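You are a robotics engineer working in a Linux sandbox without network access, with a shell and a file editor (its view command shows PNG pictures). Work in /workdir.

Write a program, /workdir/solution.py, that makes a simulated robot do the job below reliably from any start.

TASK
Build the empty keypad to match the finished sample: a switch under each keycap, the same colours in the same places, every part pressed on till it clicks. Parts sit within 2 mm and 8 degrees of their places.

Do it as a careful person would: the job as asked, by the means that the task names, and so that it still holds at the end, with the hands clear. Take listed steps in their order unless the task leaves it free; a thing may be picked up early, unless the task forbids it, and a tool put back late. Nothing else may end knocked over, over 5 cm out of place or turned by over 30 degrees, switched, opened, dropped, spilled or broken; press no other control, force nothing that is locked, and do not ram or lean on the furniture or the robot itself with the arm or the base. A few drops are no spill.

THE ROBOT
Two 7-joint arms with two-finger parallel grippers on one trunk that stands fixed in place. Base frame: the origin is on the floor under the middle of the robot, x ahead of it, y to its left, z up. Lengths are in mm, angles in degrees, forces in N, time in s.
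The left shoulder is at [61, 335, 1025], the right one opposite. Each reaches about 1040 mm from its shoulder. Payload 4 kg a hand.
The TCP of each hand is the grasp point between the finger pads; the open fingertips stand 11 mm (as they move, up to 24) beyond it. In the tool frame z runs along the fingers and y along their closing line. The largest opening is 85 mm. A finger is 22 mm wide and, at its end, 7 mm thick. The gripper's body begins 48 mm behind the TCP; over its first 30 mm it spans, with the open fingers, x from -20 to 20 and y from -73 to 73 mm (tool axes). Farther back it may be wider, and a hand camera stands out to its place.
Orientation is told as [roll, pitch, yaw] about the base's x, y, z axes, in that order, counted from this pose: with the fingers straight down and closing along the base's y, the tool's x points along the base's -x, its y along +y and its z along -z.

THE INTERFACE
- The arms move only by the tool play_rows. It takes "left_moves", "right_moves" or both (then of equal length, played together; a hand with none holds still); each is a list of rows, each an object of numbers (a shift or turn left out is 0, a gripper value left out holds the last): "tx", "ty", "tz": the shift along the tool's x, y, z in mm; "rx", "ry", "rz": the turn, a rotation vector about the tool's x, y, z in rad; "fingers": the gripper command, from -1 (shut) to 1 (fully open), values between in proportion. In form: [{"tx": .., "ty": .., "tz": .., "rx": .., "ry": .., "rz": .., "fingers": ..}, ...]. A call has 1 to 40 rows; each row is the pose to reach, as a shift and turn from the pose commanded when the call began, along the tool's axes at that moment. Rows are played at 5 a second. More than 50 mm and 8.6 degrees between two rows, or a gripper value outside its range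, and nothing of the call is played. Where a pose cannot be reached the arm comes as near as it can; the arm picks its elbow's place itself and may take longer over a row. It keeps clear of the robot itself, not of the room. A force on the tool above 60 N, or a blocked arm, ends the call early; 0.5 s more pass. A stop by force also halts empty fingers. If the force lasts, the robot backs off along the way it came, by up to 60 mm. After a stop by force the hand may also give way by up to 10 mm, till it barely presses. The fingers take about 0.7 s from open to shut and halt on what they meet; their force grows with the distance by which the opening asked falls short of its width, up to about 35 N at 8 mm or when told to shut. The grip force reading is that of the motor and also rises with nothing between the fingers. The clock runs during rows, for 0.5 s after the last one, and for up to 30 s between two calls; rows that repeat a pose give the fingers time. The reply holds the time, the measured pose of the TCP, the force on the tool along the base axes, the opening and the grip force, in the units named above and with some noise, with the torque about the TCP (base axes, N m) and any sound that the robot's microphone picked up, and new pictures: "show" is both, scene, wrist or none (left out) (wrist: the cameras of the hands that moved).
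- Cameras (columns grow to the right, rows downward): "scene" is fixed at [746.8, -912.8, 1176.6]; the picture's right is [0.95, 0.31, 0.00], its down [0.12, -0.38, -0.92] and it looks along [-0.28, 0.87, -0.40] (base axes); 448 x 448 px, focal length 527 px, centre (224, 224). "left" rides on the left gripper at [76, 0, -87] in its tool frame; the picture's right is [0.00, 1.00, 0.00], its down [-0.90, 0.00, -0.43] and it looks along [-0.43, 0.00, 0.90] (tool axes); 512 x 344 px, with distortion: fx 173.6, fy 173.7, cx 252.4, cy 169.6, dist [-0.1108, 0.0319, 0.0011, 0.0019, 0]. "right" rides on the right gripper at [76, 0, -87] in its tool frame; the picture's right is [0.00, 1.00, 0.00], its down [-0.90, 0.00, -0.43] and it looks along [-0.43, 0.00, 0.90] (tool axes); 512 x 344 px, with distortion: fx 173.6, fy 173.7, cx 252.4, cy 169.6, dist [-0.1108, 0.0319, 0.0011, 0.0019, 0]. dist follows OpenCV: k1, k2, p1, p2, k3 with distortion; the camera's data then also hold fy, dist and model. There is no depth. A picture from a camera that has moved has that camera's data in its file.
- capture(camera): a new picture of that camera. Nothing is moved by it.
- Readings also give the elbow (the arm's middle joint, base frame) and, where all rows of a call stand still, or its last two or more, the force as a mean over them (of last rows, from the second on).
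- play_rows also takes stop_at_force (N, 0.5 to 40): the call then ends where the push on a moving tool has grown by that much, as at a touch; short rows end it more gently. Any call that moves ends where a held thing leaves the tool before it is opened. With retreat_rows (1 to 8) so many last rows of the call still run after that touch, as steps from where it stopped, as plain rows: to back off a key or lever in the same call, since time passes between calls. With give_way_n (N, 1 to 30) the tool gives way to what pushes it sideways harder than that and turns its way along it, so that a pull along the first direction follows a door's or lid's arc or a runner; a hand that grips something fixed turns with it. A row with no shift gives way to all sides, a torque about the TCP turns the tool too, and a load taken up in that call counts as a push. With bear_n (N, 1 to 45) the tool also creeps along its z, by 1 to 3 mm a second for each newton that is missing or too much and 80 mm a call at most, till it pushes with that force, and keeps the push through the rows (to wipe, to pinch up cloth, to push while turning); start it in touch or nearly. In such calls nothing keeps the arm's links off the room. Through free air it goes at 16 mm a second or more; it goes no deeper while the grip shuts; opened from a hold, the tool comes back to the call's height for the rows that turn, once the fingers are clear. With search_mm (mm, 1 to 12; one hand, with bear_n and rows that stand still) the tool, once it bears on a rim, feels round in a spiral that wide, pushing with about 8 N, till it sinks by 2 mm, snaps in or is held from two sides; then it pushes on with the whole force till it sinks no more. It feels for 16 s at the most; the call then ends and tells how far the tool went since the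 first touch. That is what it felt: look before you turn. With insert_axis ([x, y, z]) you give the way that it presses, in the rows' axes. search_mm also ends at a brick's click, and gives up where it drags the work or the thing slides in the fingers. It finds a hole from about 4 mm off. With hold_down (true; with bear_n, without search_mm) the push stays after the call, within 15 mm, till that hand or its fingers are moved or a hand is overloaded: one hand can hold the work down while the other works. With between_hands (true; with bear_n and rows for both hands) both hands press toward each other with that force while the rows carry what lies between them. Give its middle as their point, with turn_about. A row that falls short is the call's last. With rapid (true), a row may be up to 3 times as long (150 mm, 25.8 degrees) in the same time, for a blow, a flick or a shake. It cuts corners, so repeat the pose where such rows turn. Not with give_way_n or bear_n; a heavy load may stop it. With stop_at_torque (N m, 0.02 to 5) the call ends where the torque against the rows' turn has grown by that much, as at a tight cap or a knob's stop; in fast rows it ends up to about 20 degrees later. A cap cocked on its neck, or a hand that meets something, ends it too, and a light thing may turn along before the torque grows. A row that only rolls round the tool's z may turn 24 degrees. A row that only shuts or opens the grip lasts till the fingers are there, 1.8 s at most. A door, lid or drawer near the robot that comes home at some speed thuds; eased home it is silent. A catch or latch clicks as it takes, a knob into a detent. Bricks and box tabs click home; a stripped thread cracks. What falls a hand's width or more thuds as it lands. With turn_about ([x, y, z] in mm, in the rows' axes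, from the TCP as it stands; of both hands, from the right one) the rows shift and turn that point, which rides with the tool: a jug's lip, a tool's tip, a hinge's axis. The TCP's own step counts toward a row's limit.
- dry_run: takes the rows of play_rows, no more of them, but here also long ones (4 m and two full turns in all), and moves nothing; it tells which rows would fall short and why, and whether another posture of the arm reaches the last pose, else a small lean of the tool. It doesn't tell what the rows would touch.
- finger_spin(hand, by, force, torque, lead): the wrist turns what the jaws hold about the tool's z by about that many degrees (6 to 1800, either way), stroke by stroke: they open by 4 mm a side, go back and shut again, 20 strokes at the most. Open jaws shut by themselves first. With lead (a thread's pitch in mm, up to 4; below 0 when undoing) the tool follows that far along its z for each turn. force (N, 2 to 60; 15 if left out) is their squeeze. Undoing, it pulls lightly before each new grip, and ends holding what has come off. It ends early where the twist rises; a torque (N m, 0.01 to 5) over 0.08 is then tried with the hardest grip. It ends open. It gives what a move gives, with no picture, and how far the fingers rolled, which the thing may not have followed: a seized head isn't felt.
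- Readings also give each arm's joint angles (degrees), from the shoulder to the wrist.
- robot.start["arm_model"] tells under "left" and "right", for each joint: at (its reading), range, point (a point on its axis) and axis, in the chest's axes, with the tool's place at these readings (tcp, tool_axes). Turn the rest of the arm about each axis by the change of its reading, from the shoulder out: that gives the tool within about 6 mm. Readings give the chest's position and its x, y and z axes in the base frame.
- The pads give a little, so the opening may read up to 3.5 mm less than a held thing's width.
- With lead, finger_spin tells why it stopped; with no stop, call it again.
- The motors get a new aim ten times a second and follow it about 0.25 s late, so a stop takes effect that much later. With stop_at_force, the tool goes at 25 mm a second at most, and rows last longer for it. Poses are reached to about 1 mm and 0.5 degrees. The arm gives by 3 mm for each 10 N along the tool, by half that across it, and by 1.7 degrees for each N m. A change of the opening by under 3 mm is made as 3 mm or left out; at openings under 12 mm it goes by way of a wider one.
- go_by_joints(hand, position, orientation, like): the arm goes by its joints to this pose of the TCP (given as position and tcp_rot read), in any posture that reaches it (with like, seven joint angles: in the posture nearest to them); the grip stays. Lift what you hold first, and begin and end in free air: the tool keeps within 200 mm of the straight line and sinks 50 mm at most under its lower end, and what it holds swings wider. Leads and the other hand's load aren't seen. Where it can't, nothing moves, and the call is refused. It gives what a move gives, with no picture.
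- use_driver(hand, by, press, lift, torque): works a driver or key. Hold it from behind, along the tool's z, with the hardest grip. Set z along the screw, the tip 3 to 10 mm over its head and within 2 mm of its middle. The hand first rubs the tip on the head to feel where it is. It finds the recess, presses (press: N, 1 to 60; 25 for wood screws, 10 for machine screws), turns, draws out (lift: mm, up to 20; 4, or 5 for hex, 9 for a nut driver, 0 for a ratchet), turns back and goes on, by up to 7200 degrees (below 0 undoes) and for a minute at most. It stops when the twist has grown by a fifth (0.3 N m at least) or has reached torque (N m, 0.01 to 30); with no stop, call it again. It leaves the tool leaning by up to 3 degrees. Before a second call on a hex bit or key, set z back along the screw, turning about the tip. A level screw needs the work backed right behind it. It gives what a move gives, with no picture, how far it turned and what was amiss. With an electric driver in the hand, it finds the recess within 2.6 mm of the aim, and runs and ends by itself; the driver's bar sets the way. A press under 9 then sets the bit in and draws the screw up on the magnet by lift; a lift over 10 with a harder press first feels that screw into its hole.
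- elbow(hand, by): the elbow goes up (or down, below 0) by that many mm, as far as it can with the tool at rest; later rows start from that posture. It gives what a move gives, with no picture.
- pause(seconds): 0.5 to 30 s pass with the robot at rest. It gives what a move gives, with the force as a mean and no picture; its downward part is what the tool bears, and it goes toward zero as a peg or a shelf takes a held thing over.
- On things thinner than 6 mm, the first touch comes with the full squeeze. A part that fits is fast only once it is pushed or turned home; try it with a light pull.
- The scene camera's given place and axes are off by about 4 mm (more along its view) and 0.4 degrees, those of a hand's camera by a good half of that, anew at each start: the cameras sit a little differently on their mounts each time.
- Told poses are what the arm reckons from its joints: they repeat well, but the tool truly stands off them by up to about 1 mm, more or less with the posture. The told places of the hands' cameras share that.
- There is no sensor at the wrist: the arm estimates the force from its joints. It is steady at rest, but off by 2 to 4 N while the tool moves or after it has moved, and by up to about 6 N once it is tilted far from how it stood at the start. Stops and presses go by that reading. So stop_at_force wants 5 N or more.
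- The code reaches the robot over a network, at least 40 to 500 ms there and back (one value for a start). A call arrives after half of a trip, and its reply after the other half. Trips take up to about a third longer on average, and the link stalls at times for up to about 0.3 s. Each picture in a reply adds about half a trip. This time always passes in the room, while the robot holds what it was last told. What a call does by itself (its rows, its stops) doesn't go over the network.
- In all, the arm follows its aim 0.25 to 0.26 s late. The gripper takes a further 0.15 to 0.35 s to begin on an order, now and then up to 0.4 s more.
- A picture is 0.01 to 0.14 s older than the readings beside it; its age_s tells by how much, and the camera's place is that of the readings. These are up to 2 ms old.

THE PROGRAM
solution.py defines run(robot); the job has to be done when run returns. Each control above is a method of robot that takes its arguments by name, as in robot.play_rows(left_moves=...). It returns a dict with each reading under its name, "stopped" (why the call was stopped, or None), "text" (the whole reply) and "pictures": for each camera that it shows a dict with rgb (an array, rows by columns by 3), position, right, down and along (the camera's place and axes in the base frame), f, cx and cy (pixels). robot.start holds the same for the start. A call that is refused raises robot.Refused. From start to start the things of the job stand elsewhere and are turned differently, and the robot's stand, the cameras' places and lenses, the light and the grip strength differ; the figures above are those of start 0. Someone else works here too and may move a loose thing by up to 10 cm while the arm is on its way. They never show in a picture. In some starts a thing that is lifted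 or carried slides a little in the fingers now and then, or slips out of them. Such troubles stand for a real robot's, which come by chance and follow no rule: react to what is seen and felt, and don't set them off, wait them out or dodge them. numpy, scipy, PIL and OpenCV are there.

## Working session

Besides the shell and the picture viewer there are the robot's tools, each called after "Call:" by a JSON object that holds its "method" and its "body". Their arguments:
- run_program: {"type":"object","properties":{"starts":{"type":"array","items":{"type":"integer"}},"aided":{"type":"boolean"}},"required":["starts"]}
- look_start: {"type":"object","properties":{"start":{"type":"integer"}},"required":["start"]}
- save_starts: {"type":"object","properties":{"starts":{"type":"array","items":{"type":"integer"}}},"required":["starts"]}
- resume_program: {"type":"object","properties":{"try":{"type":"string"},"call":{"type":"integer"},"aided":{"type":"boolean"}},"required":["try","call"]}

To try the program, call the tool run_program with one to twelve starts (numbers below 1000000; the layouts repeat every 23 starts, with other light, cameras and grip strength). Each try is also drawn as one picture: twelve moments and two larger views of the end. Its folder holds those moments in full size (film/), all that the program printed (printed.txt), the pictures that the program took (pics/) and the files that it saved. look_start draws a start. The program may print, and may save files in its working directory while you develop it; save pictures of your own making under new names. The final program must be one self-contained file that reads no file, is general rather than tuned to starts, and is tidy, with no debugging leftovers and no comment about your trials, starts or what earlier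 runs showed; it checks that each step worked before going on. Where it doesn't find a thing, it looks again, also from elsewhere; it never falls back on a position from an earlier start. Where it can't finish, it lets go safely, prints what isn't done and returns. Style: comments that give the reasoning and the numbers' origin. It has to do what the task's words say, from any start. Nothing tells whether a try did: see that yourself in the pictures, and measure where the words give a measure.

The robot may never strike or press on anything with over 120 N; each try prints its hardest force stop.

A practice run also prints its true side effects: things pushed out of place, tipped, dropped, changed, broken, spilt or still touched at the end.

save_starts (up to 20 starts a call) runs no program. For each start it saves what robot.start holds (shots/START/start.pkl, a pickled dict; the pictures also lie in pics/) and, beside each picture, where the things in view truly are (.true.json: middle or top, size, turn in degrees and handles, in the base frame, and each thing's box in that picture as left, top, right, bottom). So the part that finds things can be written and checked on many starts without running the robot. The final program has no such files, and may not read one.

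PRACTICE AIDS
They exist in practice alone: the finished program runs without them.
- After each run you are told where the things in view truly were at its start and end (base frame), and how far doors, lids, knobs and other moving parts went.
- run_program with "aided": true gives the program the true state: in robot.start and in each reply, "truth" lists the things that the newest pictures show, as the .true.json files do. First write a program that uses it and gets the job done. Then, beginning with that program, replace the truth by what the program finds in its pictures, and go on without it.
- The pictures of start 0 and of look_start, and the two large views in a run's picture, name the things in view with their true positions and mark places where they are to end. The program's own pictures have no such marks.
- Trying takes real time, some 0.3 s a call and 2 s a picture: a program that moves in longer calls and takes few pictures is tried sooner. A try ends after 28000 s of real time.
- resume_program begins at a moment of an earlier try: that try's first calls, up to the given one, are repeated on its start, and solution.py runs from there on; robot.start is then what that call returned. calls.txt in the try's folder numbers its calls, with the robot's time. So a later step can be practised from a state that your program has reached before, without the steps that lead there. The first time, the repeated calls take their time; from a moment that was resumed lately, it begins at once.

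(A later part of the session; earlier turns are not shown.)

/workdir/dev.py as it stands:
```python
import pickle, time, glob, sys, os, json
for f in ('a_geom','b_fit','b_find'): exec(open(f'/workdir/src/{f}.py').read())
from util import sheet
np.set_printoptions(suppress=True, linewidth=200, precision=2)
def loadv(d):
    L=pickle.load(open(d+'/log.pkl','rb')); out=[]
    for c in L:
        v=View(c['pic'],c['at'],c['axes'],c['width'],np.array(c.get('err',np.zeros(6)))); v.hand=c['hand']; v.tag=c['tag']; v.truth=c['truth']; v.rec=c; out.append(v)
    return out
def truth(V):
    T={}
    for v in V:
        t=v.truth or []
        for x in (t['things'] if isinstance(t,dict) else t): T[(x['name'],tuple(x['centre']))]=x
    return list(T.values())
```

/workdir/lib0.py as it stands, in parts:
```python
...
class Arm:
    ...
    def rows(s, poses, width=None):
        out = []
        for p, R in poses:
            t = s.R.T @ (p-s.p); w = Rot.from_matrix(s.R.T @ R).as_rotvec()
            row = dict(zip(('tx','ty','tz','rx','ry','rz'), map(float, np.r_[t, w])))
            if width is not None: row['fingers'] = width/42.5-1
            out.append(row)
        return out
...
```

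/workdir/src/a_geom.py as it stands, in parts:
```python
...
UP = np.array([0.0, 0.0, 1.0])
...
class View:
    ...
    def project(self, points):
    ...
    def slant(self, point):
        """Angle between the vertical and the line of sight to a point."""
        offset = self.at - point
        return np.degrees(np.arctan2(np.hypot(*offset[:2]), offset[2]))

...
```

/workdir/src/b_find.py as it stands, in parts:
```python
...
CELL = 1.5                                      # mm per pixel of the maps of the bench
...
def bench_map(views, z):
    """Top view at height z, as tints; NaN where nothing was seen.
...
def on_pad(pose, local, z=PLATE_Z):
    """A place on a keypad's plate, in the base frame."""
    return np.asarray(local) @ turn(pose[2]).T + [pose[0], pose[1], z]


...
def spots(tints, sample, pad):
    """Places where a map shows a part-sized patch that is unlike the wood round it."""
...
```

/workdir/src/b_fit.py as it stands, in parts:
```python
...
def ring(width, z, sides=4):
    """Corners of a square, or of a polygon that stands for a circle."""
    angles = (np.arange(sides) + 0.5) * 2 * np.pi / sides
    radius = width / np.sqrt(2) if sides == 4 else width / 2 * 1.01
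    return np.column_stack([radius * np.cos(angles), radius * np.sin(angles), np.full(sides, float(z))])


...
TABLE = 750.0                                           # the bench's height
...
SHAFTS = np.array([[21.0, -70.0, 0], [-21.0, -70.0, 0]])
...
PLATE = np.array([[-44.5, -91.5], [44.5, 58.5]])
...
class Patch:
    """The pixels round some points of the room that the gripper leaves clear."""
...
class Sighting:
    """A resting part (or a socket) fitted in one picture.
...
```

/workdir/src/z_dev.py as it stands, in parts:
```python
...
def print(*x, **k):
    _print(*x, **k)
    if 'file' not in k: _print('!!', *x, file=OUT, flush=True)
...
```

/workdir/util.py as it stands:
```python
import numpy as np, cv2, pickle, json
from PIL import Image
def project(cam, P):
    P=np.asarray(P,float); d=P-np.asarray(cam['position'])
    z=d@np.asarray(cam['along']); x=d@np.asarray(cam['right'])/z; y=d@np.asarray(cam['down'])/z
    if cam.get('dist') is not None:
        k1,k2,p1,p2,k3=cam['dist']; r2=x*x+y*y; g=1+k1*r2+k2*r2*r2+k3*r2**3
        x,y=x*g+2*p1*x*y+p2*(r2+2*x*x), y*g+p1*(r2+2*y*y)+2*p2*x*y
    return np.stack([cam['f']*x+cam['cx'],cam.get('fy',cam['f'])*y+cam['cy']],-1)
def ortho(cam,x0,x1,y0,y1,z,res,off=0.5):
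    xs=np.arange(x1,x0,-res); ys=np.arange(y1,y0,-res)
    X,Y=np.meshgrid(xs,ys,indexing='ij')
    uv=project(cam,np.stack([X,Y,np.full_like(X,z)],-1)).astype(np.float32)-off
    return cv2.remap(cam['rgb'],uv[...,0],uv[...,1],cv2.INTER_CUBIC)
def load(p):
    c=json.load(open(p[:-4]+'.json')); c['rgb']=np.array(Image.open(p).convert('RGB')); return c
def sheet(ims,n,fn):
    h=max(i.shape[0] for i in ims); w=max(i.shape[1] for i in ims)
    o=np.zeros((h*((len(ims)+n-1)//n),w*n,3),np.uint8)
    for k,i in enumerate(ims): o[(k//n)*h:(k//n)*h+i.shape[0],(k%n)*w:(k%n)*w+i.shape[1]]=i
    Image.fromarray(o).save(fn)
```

```bash
cd /workdir; export OMP_NUM_THREADS=1; grep -A3 "^survey" runs/017_start6/exp.txt | grep -v "switch\|^--" | cut -c1-150 | tail -24; sed -n '/t=710/,+8p' runs/017_start6/exp.txt | cut -c1-150| tail -4; cat > t_a.py <<'E'
from dev import *
V=loadv('runs/017_start6')
print({(tuple(x['centre']),x['tilt'],x['yaw']) for x in truth(V) if 'silver' in x['name']})
S=[v for v in V if v.tag=='survey']
tgt=np.array([568,-135,750.]); rows=[]
for k in (3,5,7):
  vs=S[12*k:12*k+12]; ims=[]
  tints=bench_map(vs,TABLE+11); sp=spots(tints,vs[0].rec['sample'],vs[0].rec['pad'])
  print(k,[s for s in sp if np.linalg.norm(s-tgt[:2])<30])
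  i,j=int((tgt[0]-420)/CELL),int((tgt[1]+620)/CELL)
  ims.append(cv2.resize(np.nan_to_num(np.clip(np.exp(tints[i-25:i+25,j-25:j+25][::-1,::-1])*[200,165,115],0,255)).astype(np.uint8),None,fx=4,fy=4))
  st=[v for v in sorted(vs,key=lambda v:v.slant(tgt)) if Patch(v,ring(22,5)+tgt,4).seen>0.9][:4]
  for v in st:
    u=v.project(tgt+9*UP).round().astype(int)
    ims.append(cv2.resize(cv2.copyMakeBorder(v.rgb,25,25,25,25,0)[u[1]:u[1]+50,u[0]:u[0]+50].astype(np.uint8),None,fx=4,fy=4,interpolation=cv2.INTER_CUBIC))
    s=Sighting(v,'knob',tgt,tilt=90); print('   %.0f'%v.slant(tgt),s.foot,'%.0f %.2f'%(s.yaw,s.misfit))
  rows.append(np.hstack((ims+[ims[0]*0]*4)[:5]))
cv2.imwrite('v/a.png',np.vstack(rows)[...,::-1])
E
python3 t_a.py
```

```text
survey 2 pad [747.67  54.88  -0.17] sample [ 746.7  -177.97   -2.63] err [array([ 2.43,  0.3 ,  5.87,  0.25,  0.16, -0.03]), array([-3.13, -3.13, -1.0
   cap (750,-66 0.05) (693,-76 0.07) (604,-78 0.07) (790,-77 0.08) (678,-15 0.08) (641,-275 0.09) (590,-263 0.10) (587,-22 0.15) (782,-32 t104 0.40)
   knob (655,89 0.18) (675,210 0.26)
survey 3 pad [746.56  56.7   -0.06] sample [ 746.63 -177.43   -2.69] err [array([ 2.43,  0.3 ,  5.87,  0.25,  0.16, -0.03]), array([-3.13, -3.13, -1.0
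   cap (750,-66 0.05) (590,-263 0.07) (671,-69 0.08) (604,-78 0.08) (790,-77 0.09) (641,-276 0.10) (587,-22 0.11) (703,-94 0.13)
   knob 
survey 4 pad [747.97  54.95  -0.5 ] sample [ 746.21 -177.81   -2.61] err [array([ 2.43,  0.3 ,  5.87,  0.25,  0.16, -0.03]), array([-3.13, -3.13, -1.0
   cap (749,-66 0.06) (671,-69 0.07) (790,-77 0.09) (641,-276 0.12) (703,-94 0.19) (566,-136 t104 0.42)
   knob 
survey 5 pad [749.57  53.6   -0.41] sample [ 746.82 -177.7    -2.64] err [array([ 2.43,  0.3 ,  5.87,  0.25,  0.16, -0.03]), array([-3.13, -3.13, -1.0
   cap 
   knob 
survey 6 pad [749.81  53.52  -0.3 ] sample [ 746.72 -177.71   -2.75] err [array([ 2.43,  0.3 ,  5.87,  0.25,  0.16, -0.03]), array([-3.13, -3.13, -1.0
   cap 
   knob 
survey 7 pad [749.68  53.77  -0.44] sample [ 746.39 -177.85   -2.6 ] err [array([ 2.43,  0.3 ,  5.87,  0.25,  0.16, -0.03]), array([-3.13, -3.13, -1.0
   cap (567,-135 t104 0.41)
   knob 
survey 8 pad [749.76  53.66  -0.4 ] sample [ 746.91 -177.68   -2.63] err [array([ 2.43,  0.3 ,  5.87,  0.25,  0.16, -0.03]), array([-3.13, -3.13, -1.0
   cap 
   knob 
survey 9 pad [749.62  53.71  -0.31] sample [ 746.82 -177.76   -2.73] err [array([ 2.43,  0.3 ,  5.87,  0.25,  0.16, -0.03]), array([-3.13, -3.13, -1.0
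   cap 
   knob 
   knob 
  time wall 1755 cpu 243 sim 762 [('look', 87, 173), ('move', 285, 932), ('sim', 0, 0)]
pick cap [604.25 -78.13] 33 t0 right cost 2 az 33 lean 45 open 30 call 381 pic 87
   picked [604.19 -77.14] misfit 0.03 w 17.7 hang 2.4
set()
3 [array([ 568.5, -140. ])]
   20 [ 569.35 -135.95  750.  ] 311 0.32
   23 [ 568.36 -133.73  750.  ] 130 0.20
   39 [ 571.69 -132.98  750.  ] 24 0.38
   43 [ 570.43 -133.12  750.  ] 250 0.46
5 [array([ 564. , -132.5])]
   13 [ 568.89 -133.89  750.  ] 132 0.22
   31 [ 570.33 -133.    750.  ] 239 0.49
   37 [ 570.56 -131.95  750.  ] 64 0.48
   41 [ 571.6  -132.38  750.  ] -7 0.41
7 [array([ 567. , -135.5])]
   8 [ 569.27 -134.86  750.  ] 130 0.23
   30 [ 570.12 -132.83  750.  ] 131 0.42
   33 [ 568.19 -133.75  750.  ] 130 0.24
   48 [ 571.37 -133.1   750.  ] 263 0.42
```

View /workdir/v/a.png

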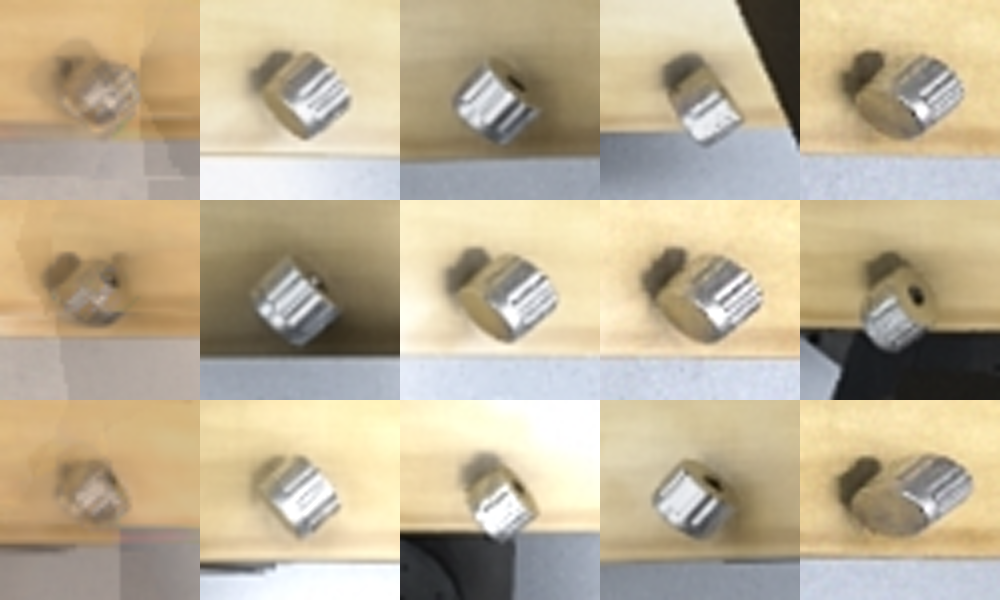

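```bash
cd /workdir; export OMP_NUM_THREADS=1; cat > t_a.py <<'E'
from dev import *
V=loadv('runs/017_start9')
ims=[]
S=[v for v in V if v.tag=='sight_place']
for v in (S[0],S[7],S[12]):
    p=v.rec['pad']; im=cv2.resize(v.rgb.astype(np.uint8),None,fx=4,fy=4,interpolation=cv2.INTER_CUBIC)
    pts=np.array([[x,y,0] for x in PLATE[:,0] for y in PLATE[:,1]]+[[*s[:2],z] for s in SHAFTS for z in (0,15)])
    for u in v.project(on_pad(p,pts)): cv2.circle(im,((u+0.5)*4).astype(int).tolist(),2,(255,0,255),-1)
    u=((v.project(on_pad(p,[0,-16,0]))+0.5)*4).astype(int)
    ims.append(cv2.copyMakeBorder(im,400,400,400,400,0)[u[1]:u[1]+800,u[0]+170:u[0]+630])
cv2.imwrite('v/a.png',np.hstack(ims)[...,::-1])
E
python3 t_a.py
```

```text
(no output)
```

View /workdir/v/a.png

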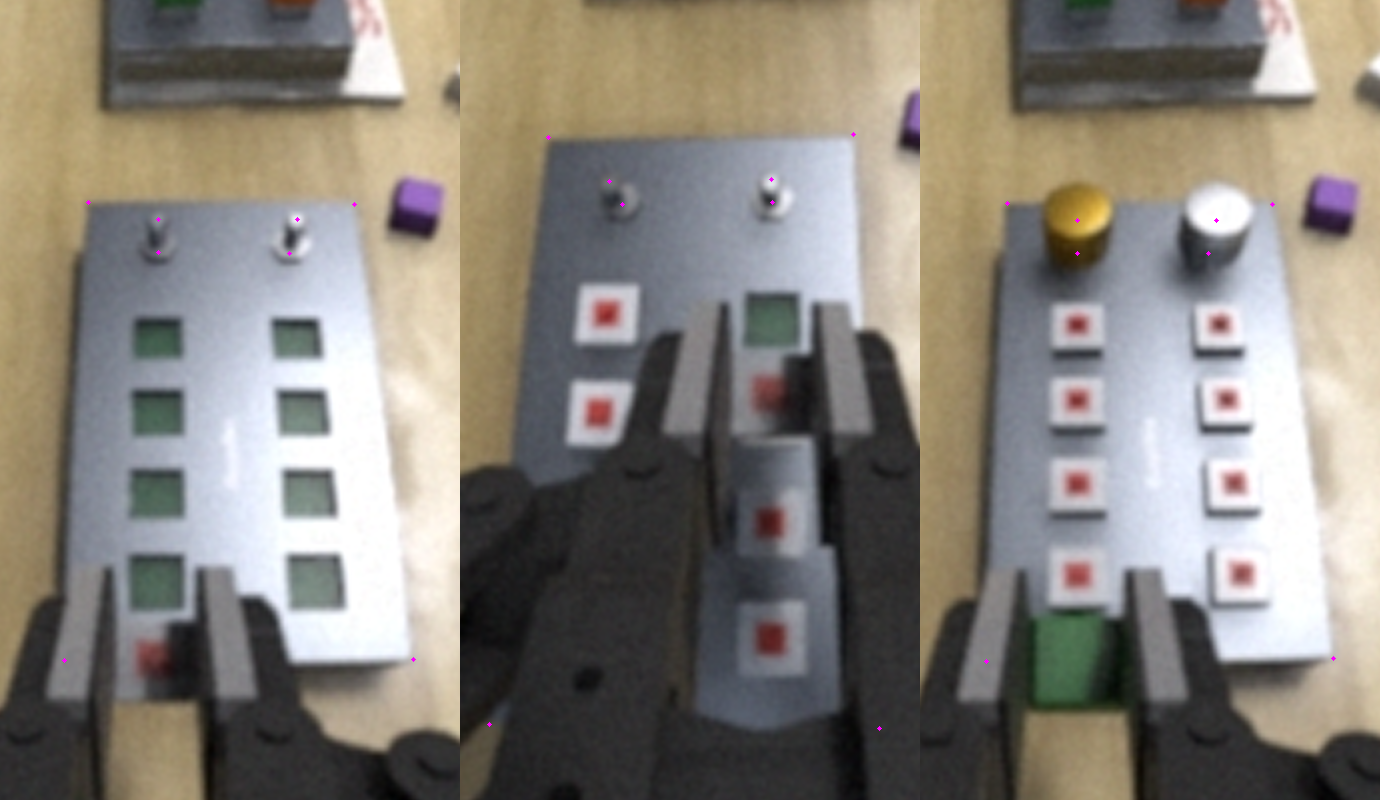

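```bash
cd /workdir; cat mk.sh; wc -l src/*; cat src/a_geom.py src/b_fit.py
```

```text
cd /workdir
if [ "$1" = final ]; then cat src/a_geom.py src/b_fit.py src/b_find.py src/c_arm.py src/d_job.py > solution.py
else cat src/a_geom.py src/b_fit.py src/b_find.py src/c_arm.py src/d_job.py src/z_dev.py $1 > solution.py; fi
python3 -m py_compile solution.py
  135 src/a_geom.py
  262 src/b_find.py
  208 src/b_fit.py
  167 src/c_arm.py
  412 src/d_job.py
   68 src/z_dev.py
 1252 total
import cv2
import numpy as np
from scipy.optimize import least_squares, linear_sum_assignment
from scipy.spatial.transform import Rotation

UP = np.array([0.0, 0.0, 1.0])
FINGERS_DOWN = np.diag([-1.0, 1.0, -1.0])       # tool axes at roll = pitch = yaw = 0


def turn(yaw):
    """Rotation about the vertical."""
    c, s = np.cos(np.radians(yaw)), np.sin(np.radians(yaw))
    return np.array([[c, -s, 0], [s, c, 0], [0, 0, 1.0]])


def spin(vector):
    """Rotation by a rotation vector given in degrees."""
    return cv2.Rodrigues(np.radians(np.asarray(vector, float)))[0]


def heading(azimuth):
    return turn(azimuth)[:, 0]


def spin_of(rotation):
    return np.degrees(Rotation.from_matrix(rotation).as_rotvec())


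def wrap(angle, period=360):
    return (angle + period / 2) % period - period / 2


def leaning(azimuth, lean):
    """Tool axes with the fingers leaning out along the azimuth and the camera on top."""
    c, s = np.cos(np.radians(lean)), np.sin(np.radians(lean))
    return turn(azimuth) @ np.array([[c, 0, s], [0, -1, 0], [s, 0, -c]])


def fingertip(width):
    """How far the tips stand beyond the TCP: 11 mm when open, 23.5 mm when shut (57 mm links)."""
    return 23.5 - 57 + np.sqrt(57 ** 2 - (width / 2 - 6) ** 2)


# The lowest corner of the leaning pads (22 mm wide), midway between them. Parts are gripped
# there, so all targets of the hand are given for this point.
NIB = np.array([-11.0, 0.0, 23.5])


def gripper_blocks(width):
    """The gripper as convex blocks of 8 corners each, in the tool frame."""
    h, tip = width / 2, fingertip(width)

    def block(near, far):
        # near, far: (z, half size in x, inner y, outer y) of the block's two end faces
        return [[sx * x, y, z] for z, x, y0, y1 in (near, far) for sx in (-1, 1) for y in (y0, y1)]

    side = np.array([
        block((tip, 11, h, h + 7), (tip - 38, 11, h, h + 7)),                       # pad
        block((tip - 15, 9, h + 6, h + 15), (tip - 46, 14, h + 3, h + 23)),         # its carrier
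        block((tip - 41, 19.5, h + 3, h + 21), (-82, 19.5, 5, 24)),                 # inner link
        block((tip - 49, 11, h + 20, h + 42), (-78, 20, 45, 73))], float)           # outer link
    body = np.array([block((-56, 20, -22, 22), (-78, 38, -40, 40)),
                     block((-78, 38, -40, 40), (-200, 46, -46, 46))], float)
    return np.concatenate([side, side * [1, -1, 1], body])


class View:
    """A hand camera's picture, with the pose of the tool that took it."""

    def __init__(self, picture, tool_at, tool_axes, width, mount_error):
        self.rgb = np.asarray(picture["rgb"], np.float32)
        self.tool_at, self.tool_axes, self.width = tool_at, tool_axes, width
        self.focal = np.array([picture["f"], picture.get("fy", picture["f"])])
        self.centre = np.array([picture["cx"], picture["cy"]]) - 0.5   # pixel i spans i to i + 1
        self.dist = np.array(picture.get("dist", np.zeros(5)), float)
        self.told_at = np.array(picture["position"], float)
        self.told_axes = Rotation.from_matrix(np.column_stack(
            [picture["right"], picture["down"], picture["along"]])).as_matrix()
        self.correct(mount_error)
        self._clear = None
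        logs = np.log(self.rgb[::4, ::4] + 12).reshape(-1, 3)
        warmth = logs[:, 0] - logs[:, 2]
        self.wood = np.median(logs[(warmth > 0.2) & (warmth < 0.9)], 0)

    def tint(self, colours):
        """Log colour over that of the bench's wood, which takes out exposure and colour cast."""
        return np.log(colours + 12) - self.wood

    def correct(self, mount_error):
        """Apply the mount's error: shift (mm) and turn (degrees) in the camera's own axes."""
        self.at = self.told_at + self.told_axes @ mount_error[:3]
        self.axes = self.told_axes @ spin(mount_error[3:])

    def project(self, points):
        q = (np.asarray(points, float) - self.at) @ self.axes
        depth = np.maximum(q[..., 2], 1e-3)
        x, y = q[..., 0] / depth, q[..., 1] / depth
        k1, k2, p1, p2, k3 = self.dist
        r2 = np.minimum(x * x + y * y, 9)       # the lens model holds only inside the picture
        g = 1 + r2 * (k1 + r2 * (k2 + r2 * k3))
        return np.stack([x * g + 2 * p1 * x * y + p2 * (r2 + 2 * x * x),
                         y * g + p1 * (r2 + 2 * y * y) + 2 * p2 * x * y], -1) * self.focal + self.centre

    def on_level(self, pixels, z):
        """The points at height z that these pixels show."""
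        lens = np.array([[self.focal[0], 0, self.centre[0]], [0, self.focal[1], self.centre[1]], [0, 0, 1]])
        flat = cv2.undistortPointsIter(np.asarray(pixels, float).reshape(-1, 1, 2), lens, self.dist, None, None,
                                       (cv2.TERM_CRITERIA_COUNT, 30, 0))[:, 0]
        rays = np.column_stack([flat, np.ones(len(flat))]) @ self.axes.T
        return self.at + rays * ((z - self.at[2]) / rays[:, 2:])

    def slant(self, point):
        """Angle between the vertical and the line of sight to a point."""
        offset = self.at - point
        return np.degrees(np.arctan2(np.hypot(*offset[:2]), offset[2]))

    def from_tool(self, points):
        return self.tool_at + np.asarray(points) @ self.tool_axes.T

    def clear(self):
        """Mask of the pixels that the gripper doesn't cover."""
        if self._clear is None:
            covered = np.zeros(self.rgb.shape[:2], np.uint8)
            share = np.linspace(0, 1, 5)[:, None, None]
            for block in gripper_blocks(self.width)[:-1]:
                # In short slices, as the lens bends long edges.
                rings = self.project(self.from_tool(block[:4] + share * (block[4:] - block[:4])))
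                for a, b in zip(rings, rings[1:]):
                    hull = cv2.convexHull(np.round(np.vstack([a, b]).clip(-2000, 2000)).astype(np.int32))
                    cv2.fillConvexPoly(covered, hull, 1)
            if self.width < 25:                 # a part between the fingers
                cv2.circle(covered, np.round(self.project(self.from_tool(NIB))).astype(int).tolist(), 17, 1, -1)
            covered[275:] = 1                   # the palm fills the picture's lower edge
            self._clear = cv2.dilate(covered, np.ones((3, 3), np.uint8)) == 0
        return self._clear


# ---------------------------------------------------------------------------- the parts

def ring(width, z, sides=4):
    """Corners of a square, or of a polygon that stands for a circle."""
    angles = (np.arange(sides) + 0.5) * 2 * np.pi / sides
    radius = width / np.sqrt(2) if sides == 4 else width / 2 * 1.01
    return np.column_stack([radius * np.cos(angles), radius * np.sin(angles), np.full(sides, float(z))])


# Each kind is a pile of convex solids, each a list of rings (width, height over the foot).
# The sizes were measured in calibrated close-ups and with the fingers.
SOLIDS = {
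    "switch": [[ring(13.6, 0), ring(13.6, 5)],          # black base that enters the socket
               [ring(15.2, 5), ring(14.8, 11)],         # white housing
               [ring(6.8, 11), ring(6.8, 11.2)],        # red slider
               [ring(2.6, 11.2), ring(2.6, 15.3)]],     # stem
    "cap": [[ring(18, 0), ring(17.6, 3), ring(15, 11)]],
    "knob": [[ring(20, 0, 16), ring(20, 17, 16)]],
}
HOLES = {"switch": [], "cap": [[ring(4, -0.1), ring(4, 0)]], "knob": [[ring(5.5, -0.1), ring(5.5, 0)]]}   # from below
MIDDLE = {"switch": 5.5, "cap": 5.5, "knob": 8.5}       # height of the body's middle
# The tilts at which a part can rest, from its shape: upright, on its side, and on its head.
TILTS = {"switch": (0, 90, 145), "cap": (0, 104, 180), "knob": (0, 90, 180)}
SOCKET_WIDTH, SOCKET_DEPTH = 14.7, 5.0
SEAT = {"socket": 0.0, "switch": -5.0, "cap": 7.0, "knob": 2.0}     # a fitted part's foot over the plate
TABLE = 750.0                                           # the bench's height
PLATE_Z = TABLE + 18                                    # top of the empty keypad
SAMPLE_Z = PLATE_Z + 6                                  # of the sample, which stands on a card
SAMPLE_TOP = SAMPLE_Z + 18                              # of the sample's caps
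GREY = np.array([-0.2, 0, 0.45])                        # tint of white and grey things
BLUR = 0.8                                              # px; a mean of the cameras' sharpness

# Places on a keypad, from the middle of its keys: two rows 42 mm apart, keys every 25 mm,
# and the knobs' shafts at the end towards -y.
KEYS = np.array([[x, y, 0] for y in (37.5, 12.5, -12.5, -37.5) for x in (21.0, -21.0)])
SHAFTS = np.array([[21.0, -70.0, 0], [-21.0, -70.0, 0]])
PLACES = np.vstack([KEYS, SHAFTS])
PLATE = np.array([[-44.5, -91.5], [44.5, 58.5]])
FITTINGS = np.array([[-32, -81], [32, 47.5]])
CARD = np.array([[-75, -97], [50, 64]])


# ---------------------------------------------------------------------------- fitting shapes
# A shape is drawn face by face into a patch of the picture. The faces' colours are solved for,
# so light and shade don't matter, and the pose is the one that leaves the least unexplained.

def coverage(polygons, pixels):
    """Share of each (blurred) pixel inside each convex polygon; none for one that faces away."""
    edges = np.concatenate([polygons[:, 1:], polygons[:, :1]], 1) - polygons
    facing = (polygons[..., 0] * edges[..., 1] - polygons[..., 1] * edges[..., 0]).sum(1) < 0     # runs clockwise
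    normals = edges[facing, :, ::-1] * [1, -1] / (np.hypot(*edges[facing].T).T[..., None] + 1e-9)
    inside = normals @ pixels.T - (normals * polygons[facing]).sum(2, keepdims=True)
    if polygons.shape[1] != 4:
        inside = inside.min(1, keepdims=True)
    sides = np.tanh(np.float32(inside * (0.85 / BLUR)))         # close to a Gaussian edge, from -1 to 1
    shares = np.zeros((len(polygons), len(pixels)))
    if polygons.shape[1] == 4:
        shares[facing] = np.maximum(sides[:, 0] + sides[:, 2], 0) * np.maximum(sides[:, 1] + sides[:, 3], 0) / 4
    else:
        shares[facing] = (sides[:, 0] + 1) / 2
    return shares


def draw_solids(view, solids, pixels, in_front=0):
    """Per solid (rings in the base frame): what is seen of each of its faces.

    Nearer solids hide farther ones, and the first in_front of them hide all others."""
    unhidden = np.ones(len(pixels))
    drawn = [None] * len(solids)
    for k in sorted(range(len(solids)),
                    key=lambda k: (k >= in_front) * np.linalg.norm(solids[k].mean((0, 1)) - view.at)):
        flat = view.project(solids[k])
        after = np.concatenate([flat[:, 1:], flat[:, :1]], 1)
        walls = np.stack([flat[:-1], after[:-1], after[1:], flat[1:]], 2).reshape(-1, 4, 2)
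        faces = np.vstack([coverage(np.array([flat[0][::-1], flat[-1]]), pixels), coverage(walls, pixels)])
        faces /= np.maximum(faces.sum(0), 1)
        drawn[k] = faces * unhidden
        unhidden = unhidden * (1 - faces.sum(0))
    return drawn


def resting(kind, tilt):
    """A part's solids with its top tilted towards +x; the origin is on the ground under its middle."""
    solids = [(np.array(rings) - MIDDLE[kind] * UP) @ spin([0, tilt, 0]).T
              for rings in SOLIDS[kind] + (HOLES[kind] if tilt else [])]
    return [solid - min(other[..., 2].min() for other in solids) * UP for solid in solids]


SHAPES = {(kind, tilt): resting(kind, tilt) for kind in SOLIDS for tilt in TILTS[kind]}


def place_solids(kind, tilt, foot, axes):
    return [solid @ axes.T + foot for solid in SHAPES[kind, tilt]]


def corners(solids):
    return np.vstack([solid.reshape(-1, 3) for solid in solids])


def draw_part(view, kind, tilt, foot, axes, pixels):
    if kind != "socket":
        return draw_solids(view, place_solids(kind, tilt, foot, axes), pixels)
    rims = np.array([ring(SOCKET_WIDTH, 0), ring(SOCKET_WIDTH, -SOCKET_DEPTH)]) @ axes.T + foot
    mouth, floor = coverage(view.project(rims), pixels)
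    floor = np.minimum(mouth, floor)
    return [np.array([floor, mouth - floor])]


class Patch:
    """The pixels round some points of the room that the gripper leaves clear."""

    def __init__(self, view, points, margin, masked=True):
        flat = view.project(points).reshape(-1, 2).clip(-100, 700)
        mask = np.zeros(np.add(view.rgb.shape[:2], 40), np.uint8)
        cv2.fillConvexPoly(mask, cv2.convexHull(np.round(flat + 20).astype(np.int32)), 1)
        mask = cv2.dilate(mask, cv2.getStructuringElement(cv2.MORPH_ELLIPSE, (2 * margin + 1,) * 2))
        rows, columns = np.nonzero(mask[20:-20, 20:-20] & (view.clear() if masked else True))
        self.seen = len(rows) / max(mask.sum(), 1)
        self.pixels = np.column_stack([columns, rows]).astype(float)
        self.rgb = view.rgb[rows, columns].astype(float)
        if len(rows) > 30:
            # Shadows and highlights change brightness, not hue, so brightness counts for less.
            grey = self.rgb.mean(0) / np.linalg.norm(self.rgb.mean(0))
            self.colours = self.rgb - 0.7 * np.outer(self.rgb @ grey, grey)
            u, v = ((self.pixels - self.pixels.mean(0)) / self.pixels.std(0).max()).T
            self.ground = np.array([np.ones_like(u), u, v, u * u, u * v, v * v])

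    def unexplained(self, drawn):
        """Residual after the best colours: one per solid, with a shade per face and a slope."""
        free = [self.ground[:3]] + [faces.sum(0, keepdims=True) for faces in drawn]
        body = max(free[1:], key=np.sum, default=self.ground[:1] * 0)
        tied = [self.ground[3:] * 0.05, body * self.ground[1:3] * 0.3] + drawn
        tied += [faces[:2].sum(0) * self.ground[1:] for faces in drawn if len(faces) > 16]   # a knob's highlight
        basis = np.vstack(free + tied)
        # Tying the faces to their solid's colour keeps a thin face from soaking up a shift.
        ties = np.full(len(basis), 2.0)
        ties[:2 + len(free)] = 0.02
        weights = np.linalg.solve(basis @ basis.T + np.diag(ties), basis @ self.colours)
        return np.r_[self.colours - basis.T @ weights, np.sqrt(ties)[:, None] * weights].ravel()

    def fit(self, draw, guess):
        """Best parameters for draw(parameters), and the share of the patch's contrast left over."""
        found = least_squares(lambda x: self.unexplained(draw(guess + x - 100)), np.full(len(guess), 100.0),
                              method="lm", diff_step=5e-4, xtol=2e-4, ftol=2e-3, max_nfev=40)
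        return guess + found.x - 100, 2 * found.cost / (np.sum(self.unexplained([]) ** 2) + 1e-6)


class Sighting:
    """A resting part (or a socket) fitted in one picture.

    With its yaw given, the fit begins at the foot; else it searches some 7 mm round it."""

    def __init__(self, view, kind, foot, yaw=None, tilt=0):
        self.view, self.foot, self.yaw = view, np.array(foot, float), yaw
        self.in_view, self.misfit = False, 1.0
        for attempt in range(3):
            if self.yaw is None:
                patch = Patch(view, np.vstack([ring(22, 0, 16), ring(21, 14, 16)]) + self.foot, 4)
                yaws = range(0, 360, 30) if tilt % 180 else (0,) if kind == "knob" else (0, 30, 60)
                starts = [np.r_[self.foot[:2] + offset[:2], yaw] for offset in [0 * UP, *ring(7, 0, 6)] for yaw in yaws]
            else:
                outline = ring(SOCKET_WIDTH, 0) if kind == "socket" else corners(SHAPES[kind, tilt])
                patch = Patch(view, outline @ turn(self.yaw).T + self.foot, 3)
                starts = [np.r_[self.foot[:2], self.yaw]]
            if patch.seen < 0.75 or len(patch.pixels) <= 30:
                self.misfit = 1.0
                return

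            def draw(x):
                return draw_part(view, kind, tilt, np.array([x[0], x[1], foot[2]]), turn(x[2]), patch.pixels)

            starts.sort(key=lambda start: np.sum(patch.unexplained(draw(start)) ** 2))
            best, self.misfit = min((patch.fit(draw, start) for start in starts[:2]), key=lambda found: found[1])
            centred = len(starts) == 1 and np.linalg.norm(best[:2] - self.foot[:2]) < 1.5
            self.foot[:2], self.yaw, self.in_view = best[:2], best[2], True
            if centred or self.misfit > 0.7:    # else the patch is cut anew, closely round the part
                break
        if np.linalg.norm(self.foot - foot) > 12:
            self.misfit = 1.0
        self.patch, self.drawn = patch, draw(best)

    def tint(self, solid=0):
        """Median tint of one of the solids, counted from the foot; the hole comes last."""
        share = self.drawn[solid].sum(0)
        return self.view.tint(np.median(self.patch.rgb[share >= 0.85 * share.max()], 0))


def finger_solids(view, sideways):
    """The two pads, for drawing in front of a held part."""
    tip, h = fingertip(view.width), view.width / 2
    return [view.from_tool([[[x, y + sideways, z] for y, z in ((y1, tip), (y0, tip), (y0, tip - 38), (y1, tip - 38))]
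                            for x in (-11, 11)]) for y0, y1 in ((h, h + 7), (-h - 7, -h))]


def fit_held(view, kind, foot, axes):
    """Where a held part's foot is, searching level from the expected place; and the misfit."""
    across = view.tool_axes[:, 1]
    ahead = np.cross(UP, across)
    patch = Patch(view, corners(place_solids(kind, 0, foot, axes)) + ahead * [[[-3]], [[3]]], 3, masked=False)

    def draw(x):
        solids = place_solids(kind, 0, foot + x[0] * ahead + x[1] * across, axes)
        return draw_solids(view, finger_solids(view, x[1]) + solids, patch.pixels, in_front=2)

    found, misfit = min((patch.fit(draw, np.array([start, 0.0])) for start in (-2.5, 0, 2.5)), key=lambda f: f[1])
    return foot + found[0] * ahead + found[1] * across, misfit
```

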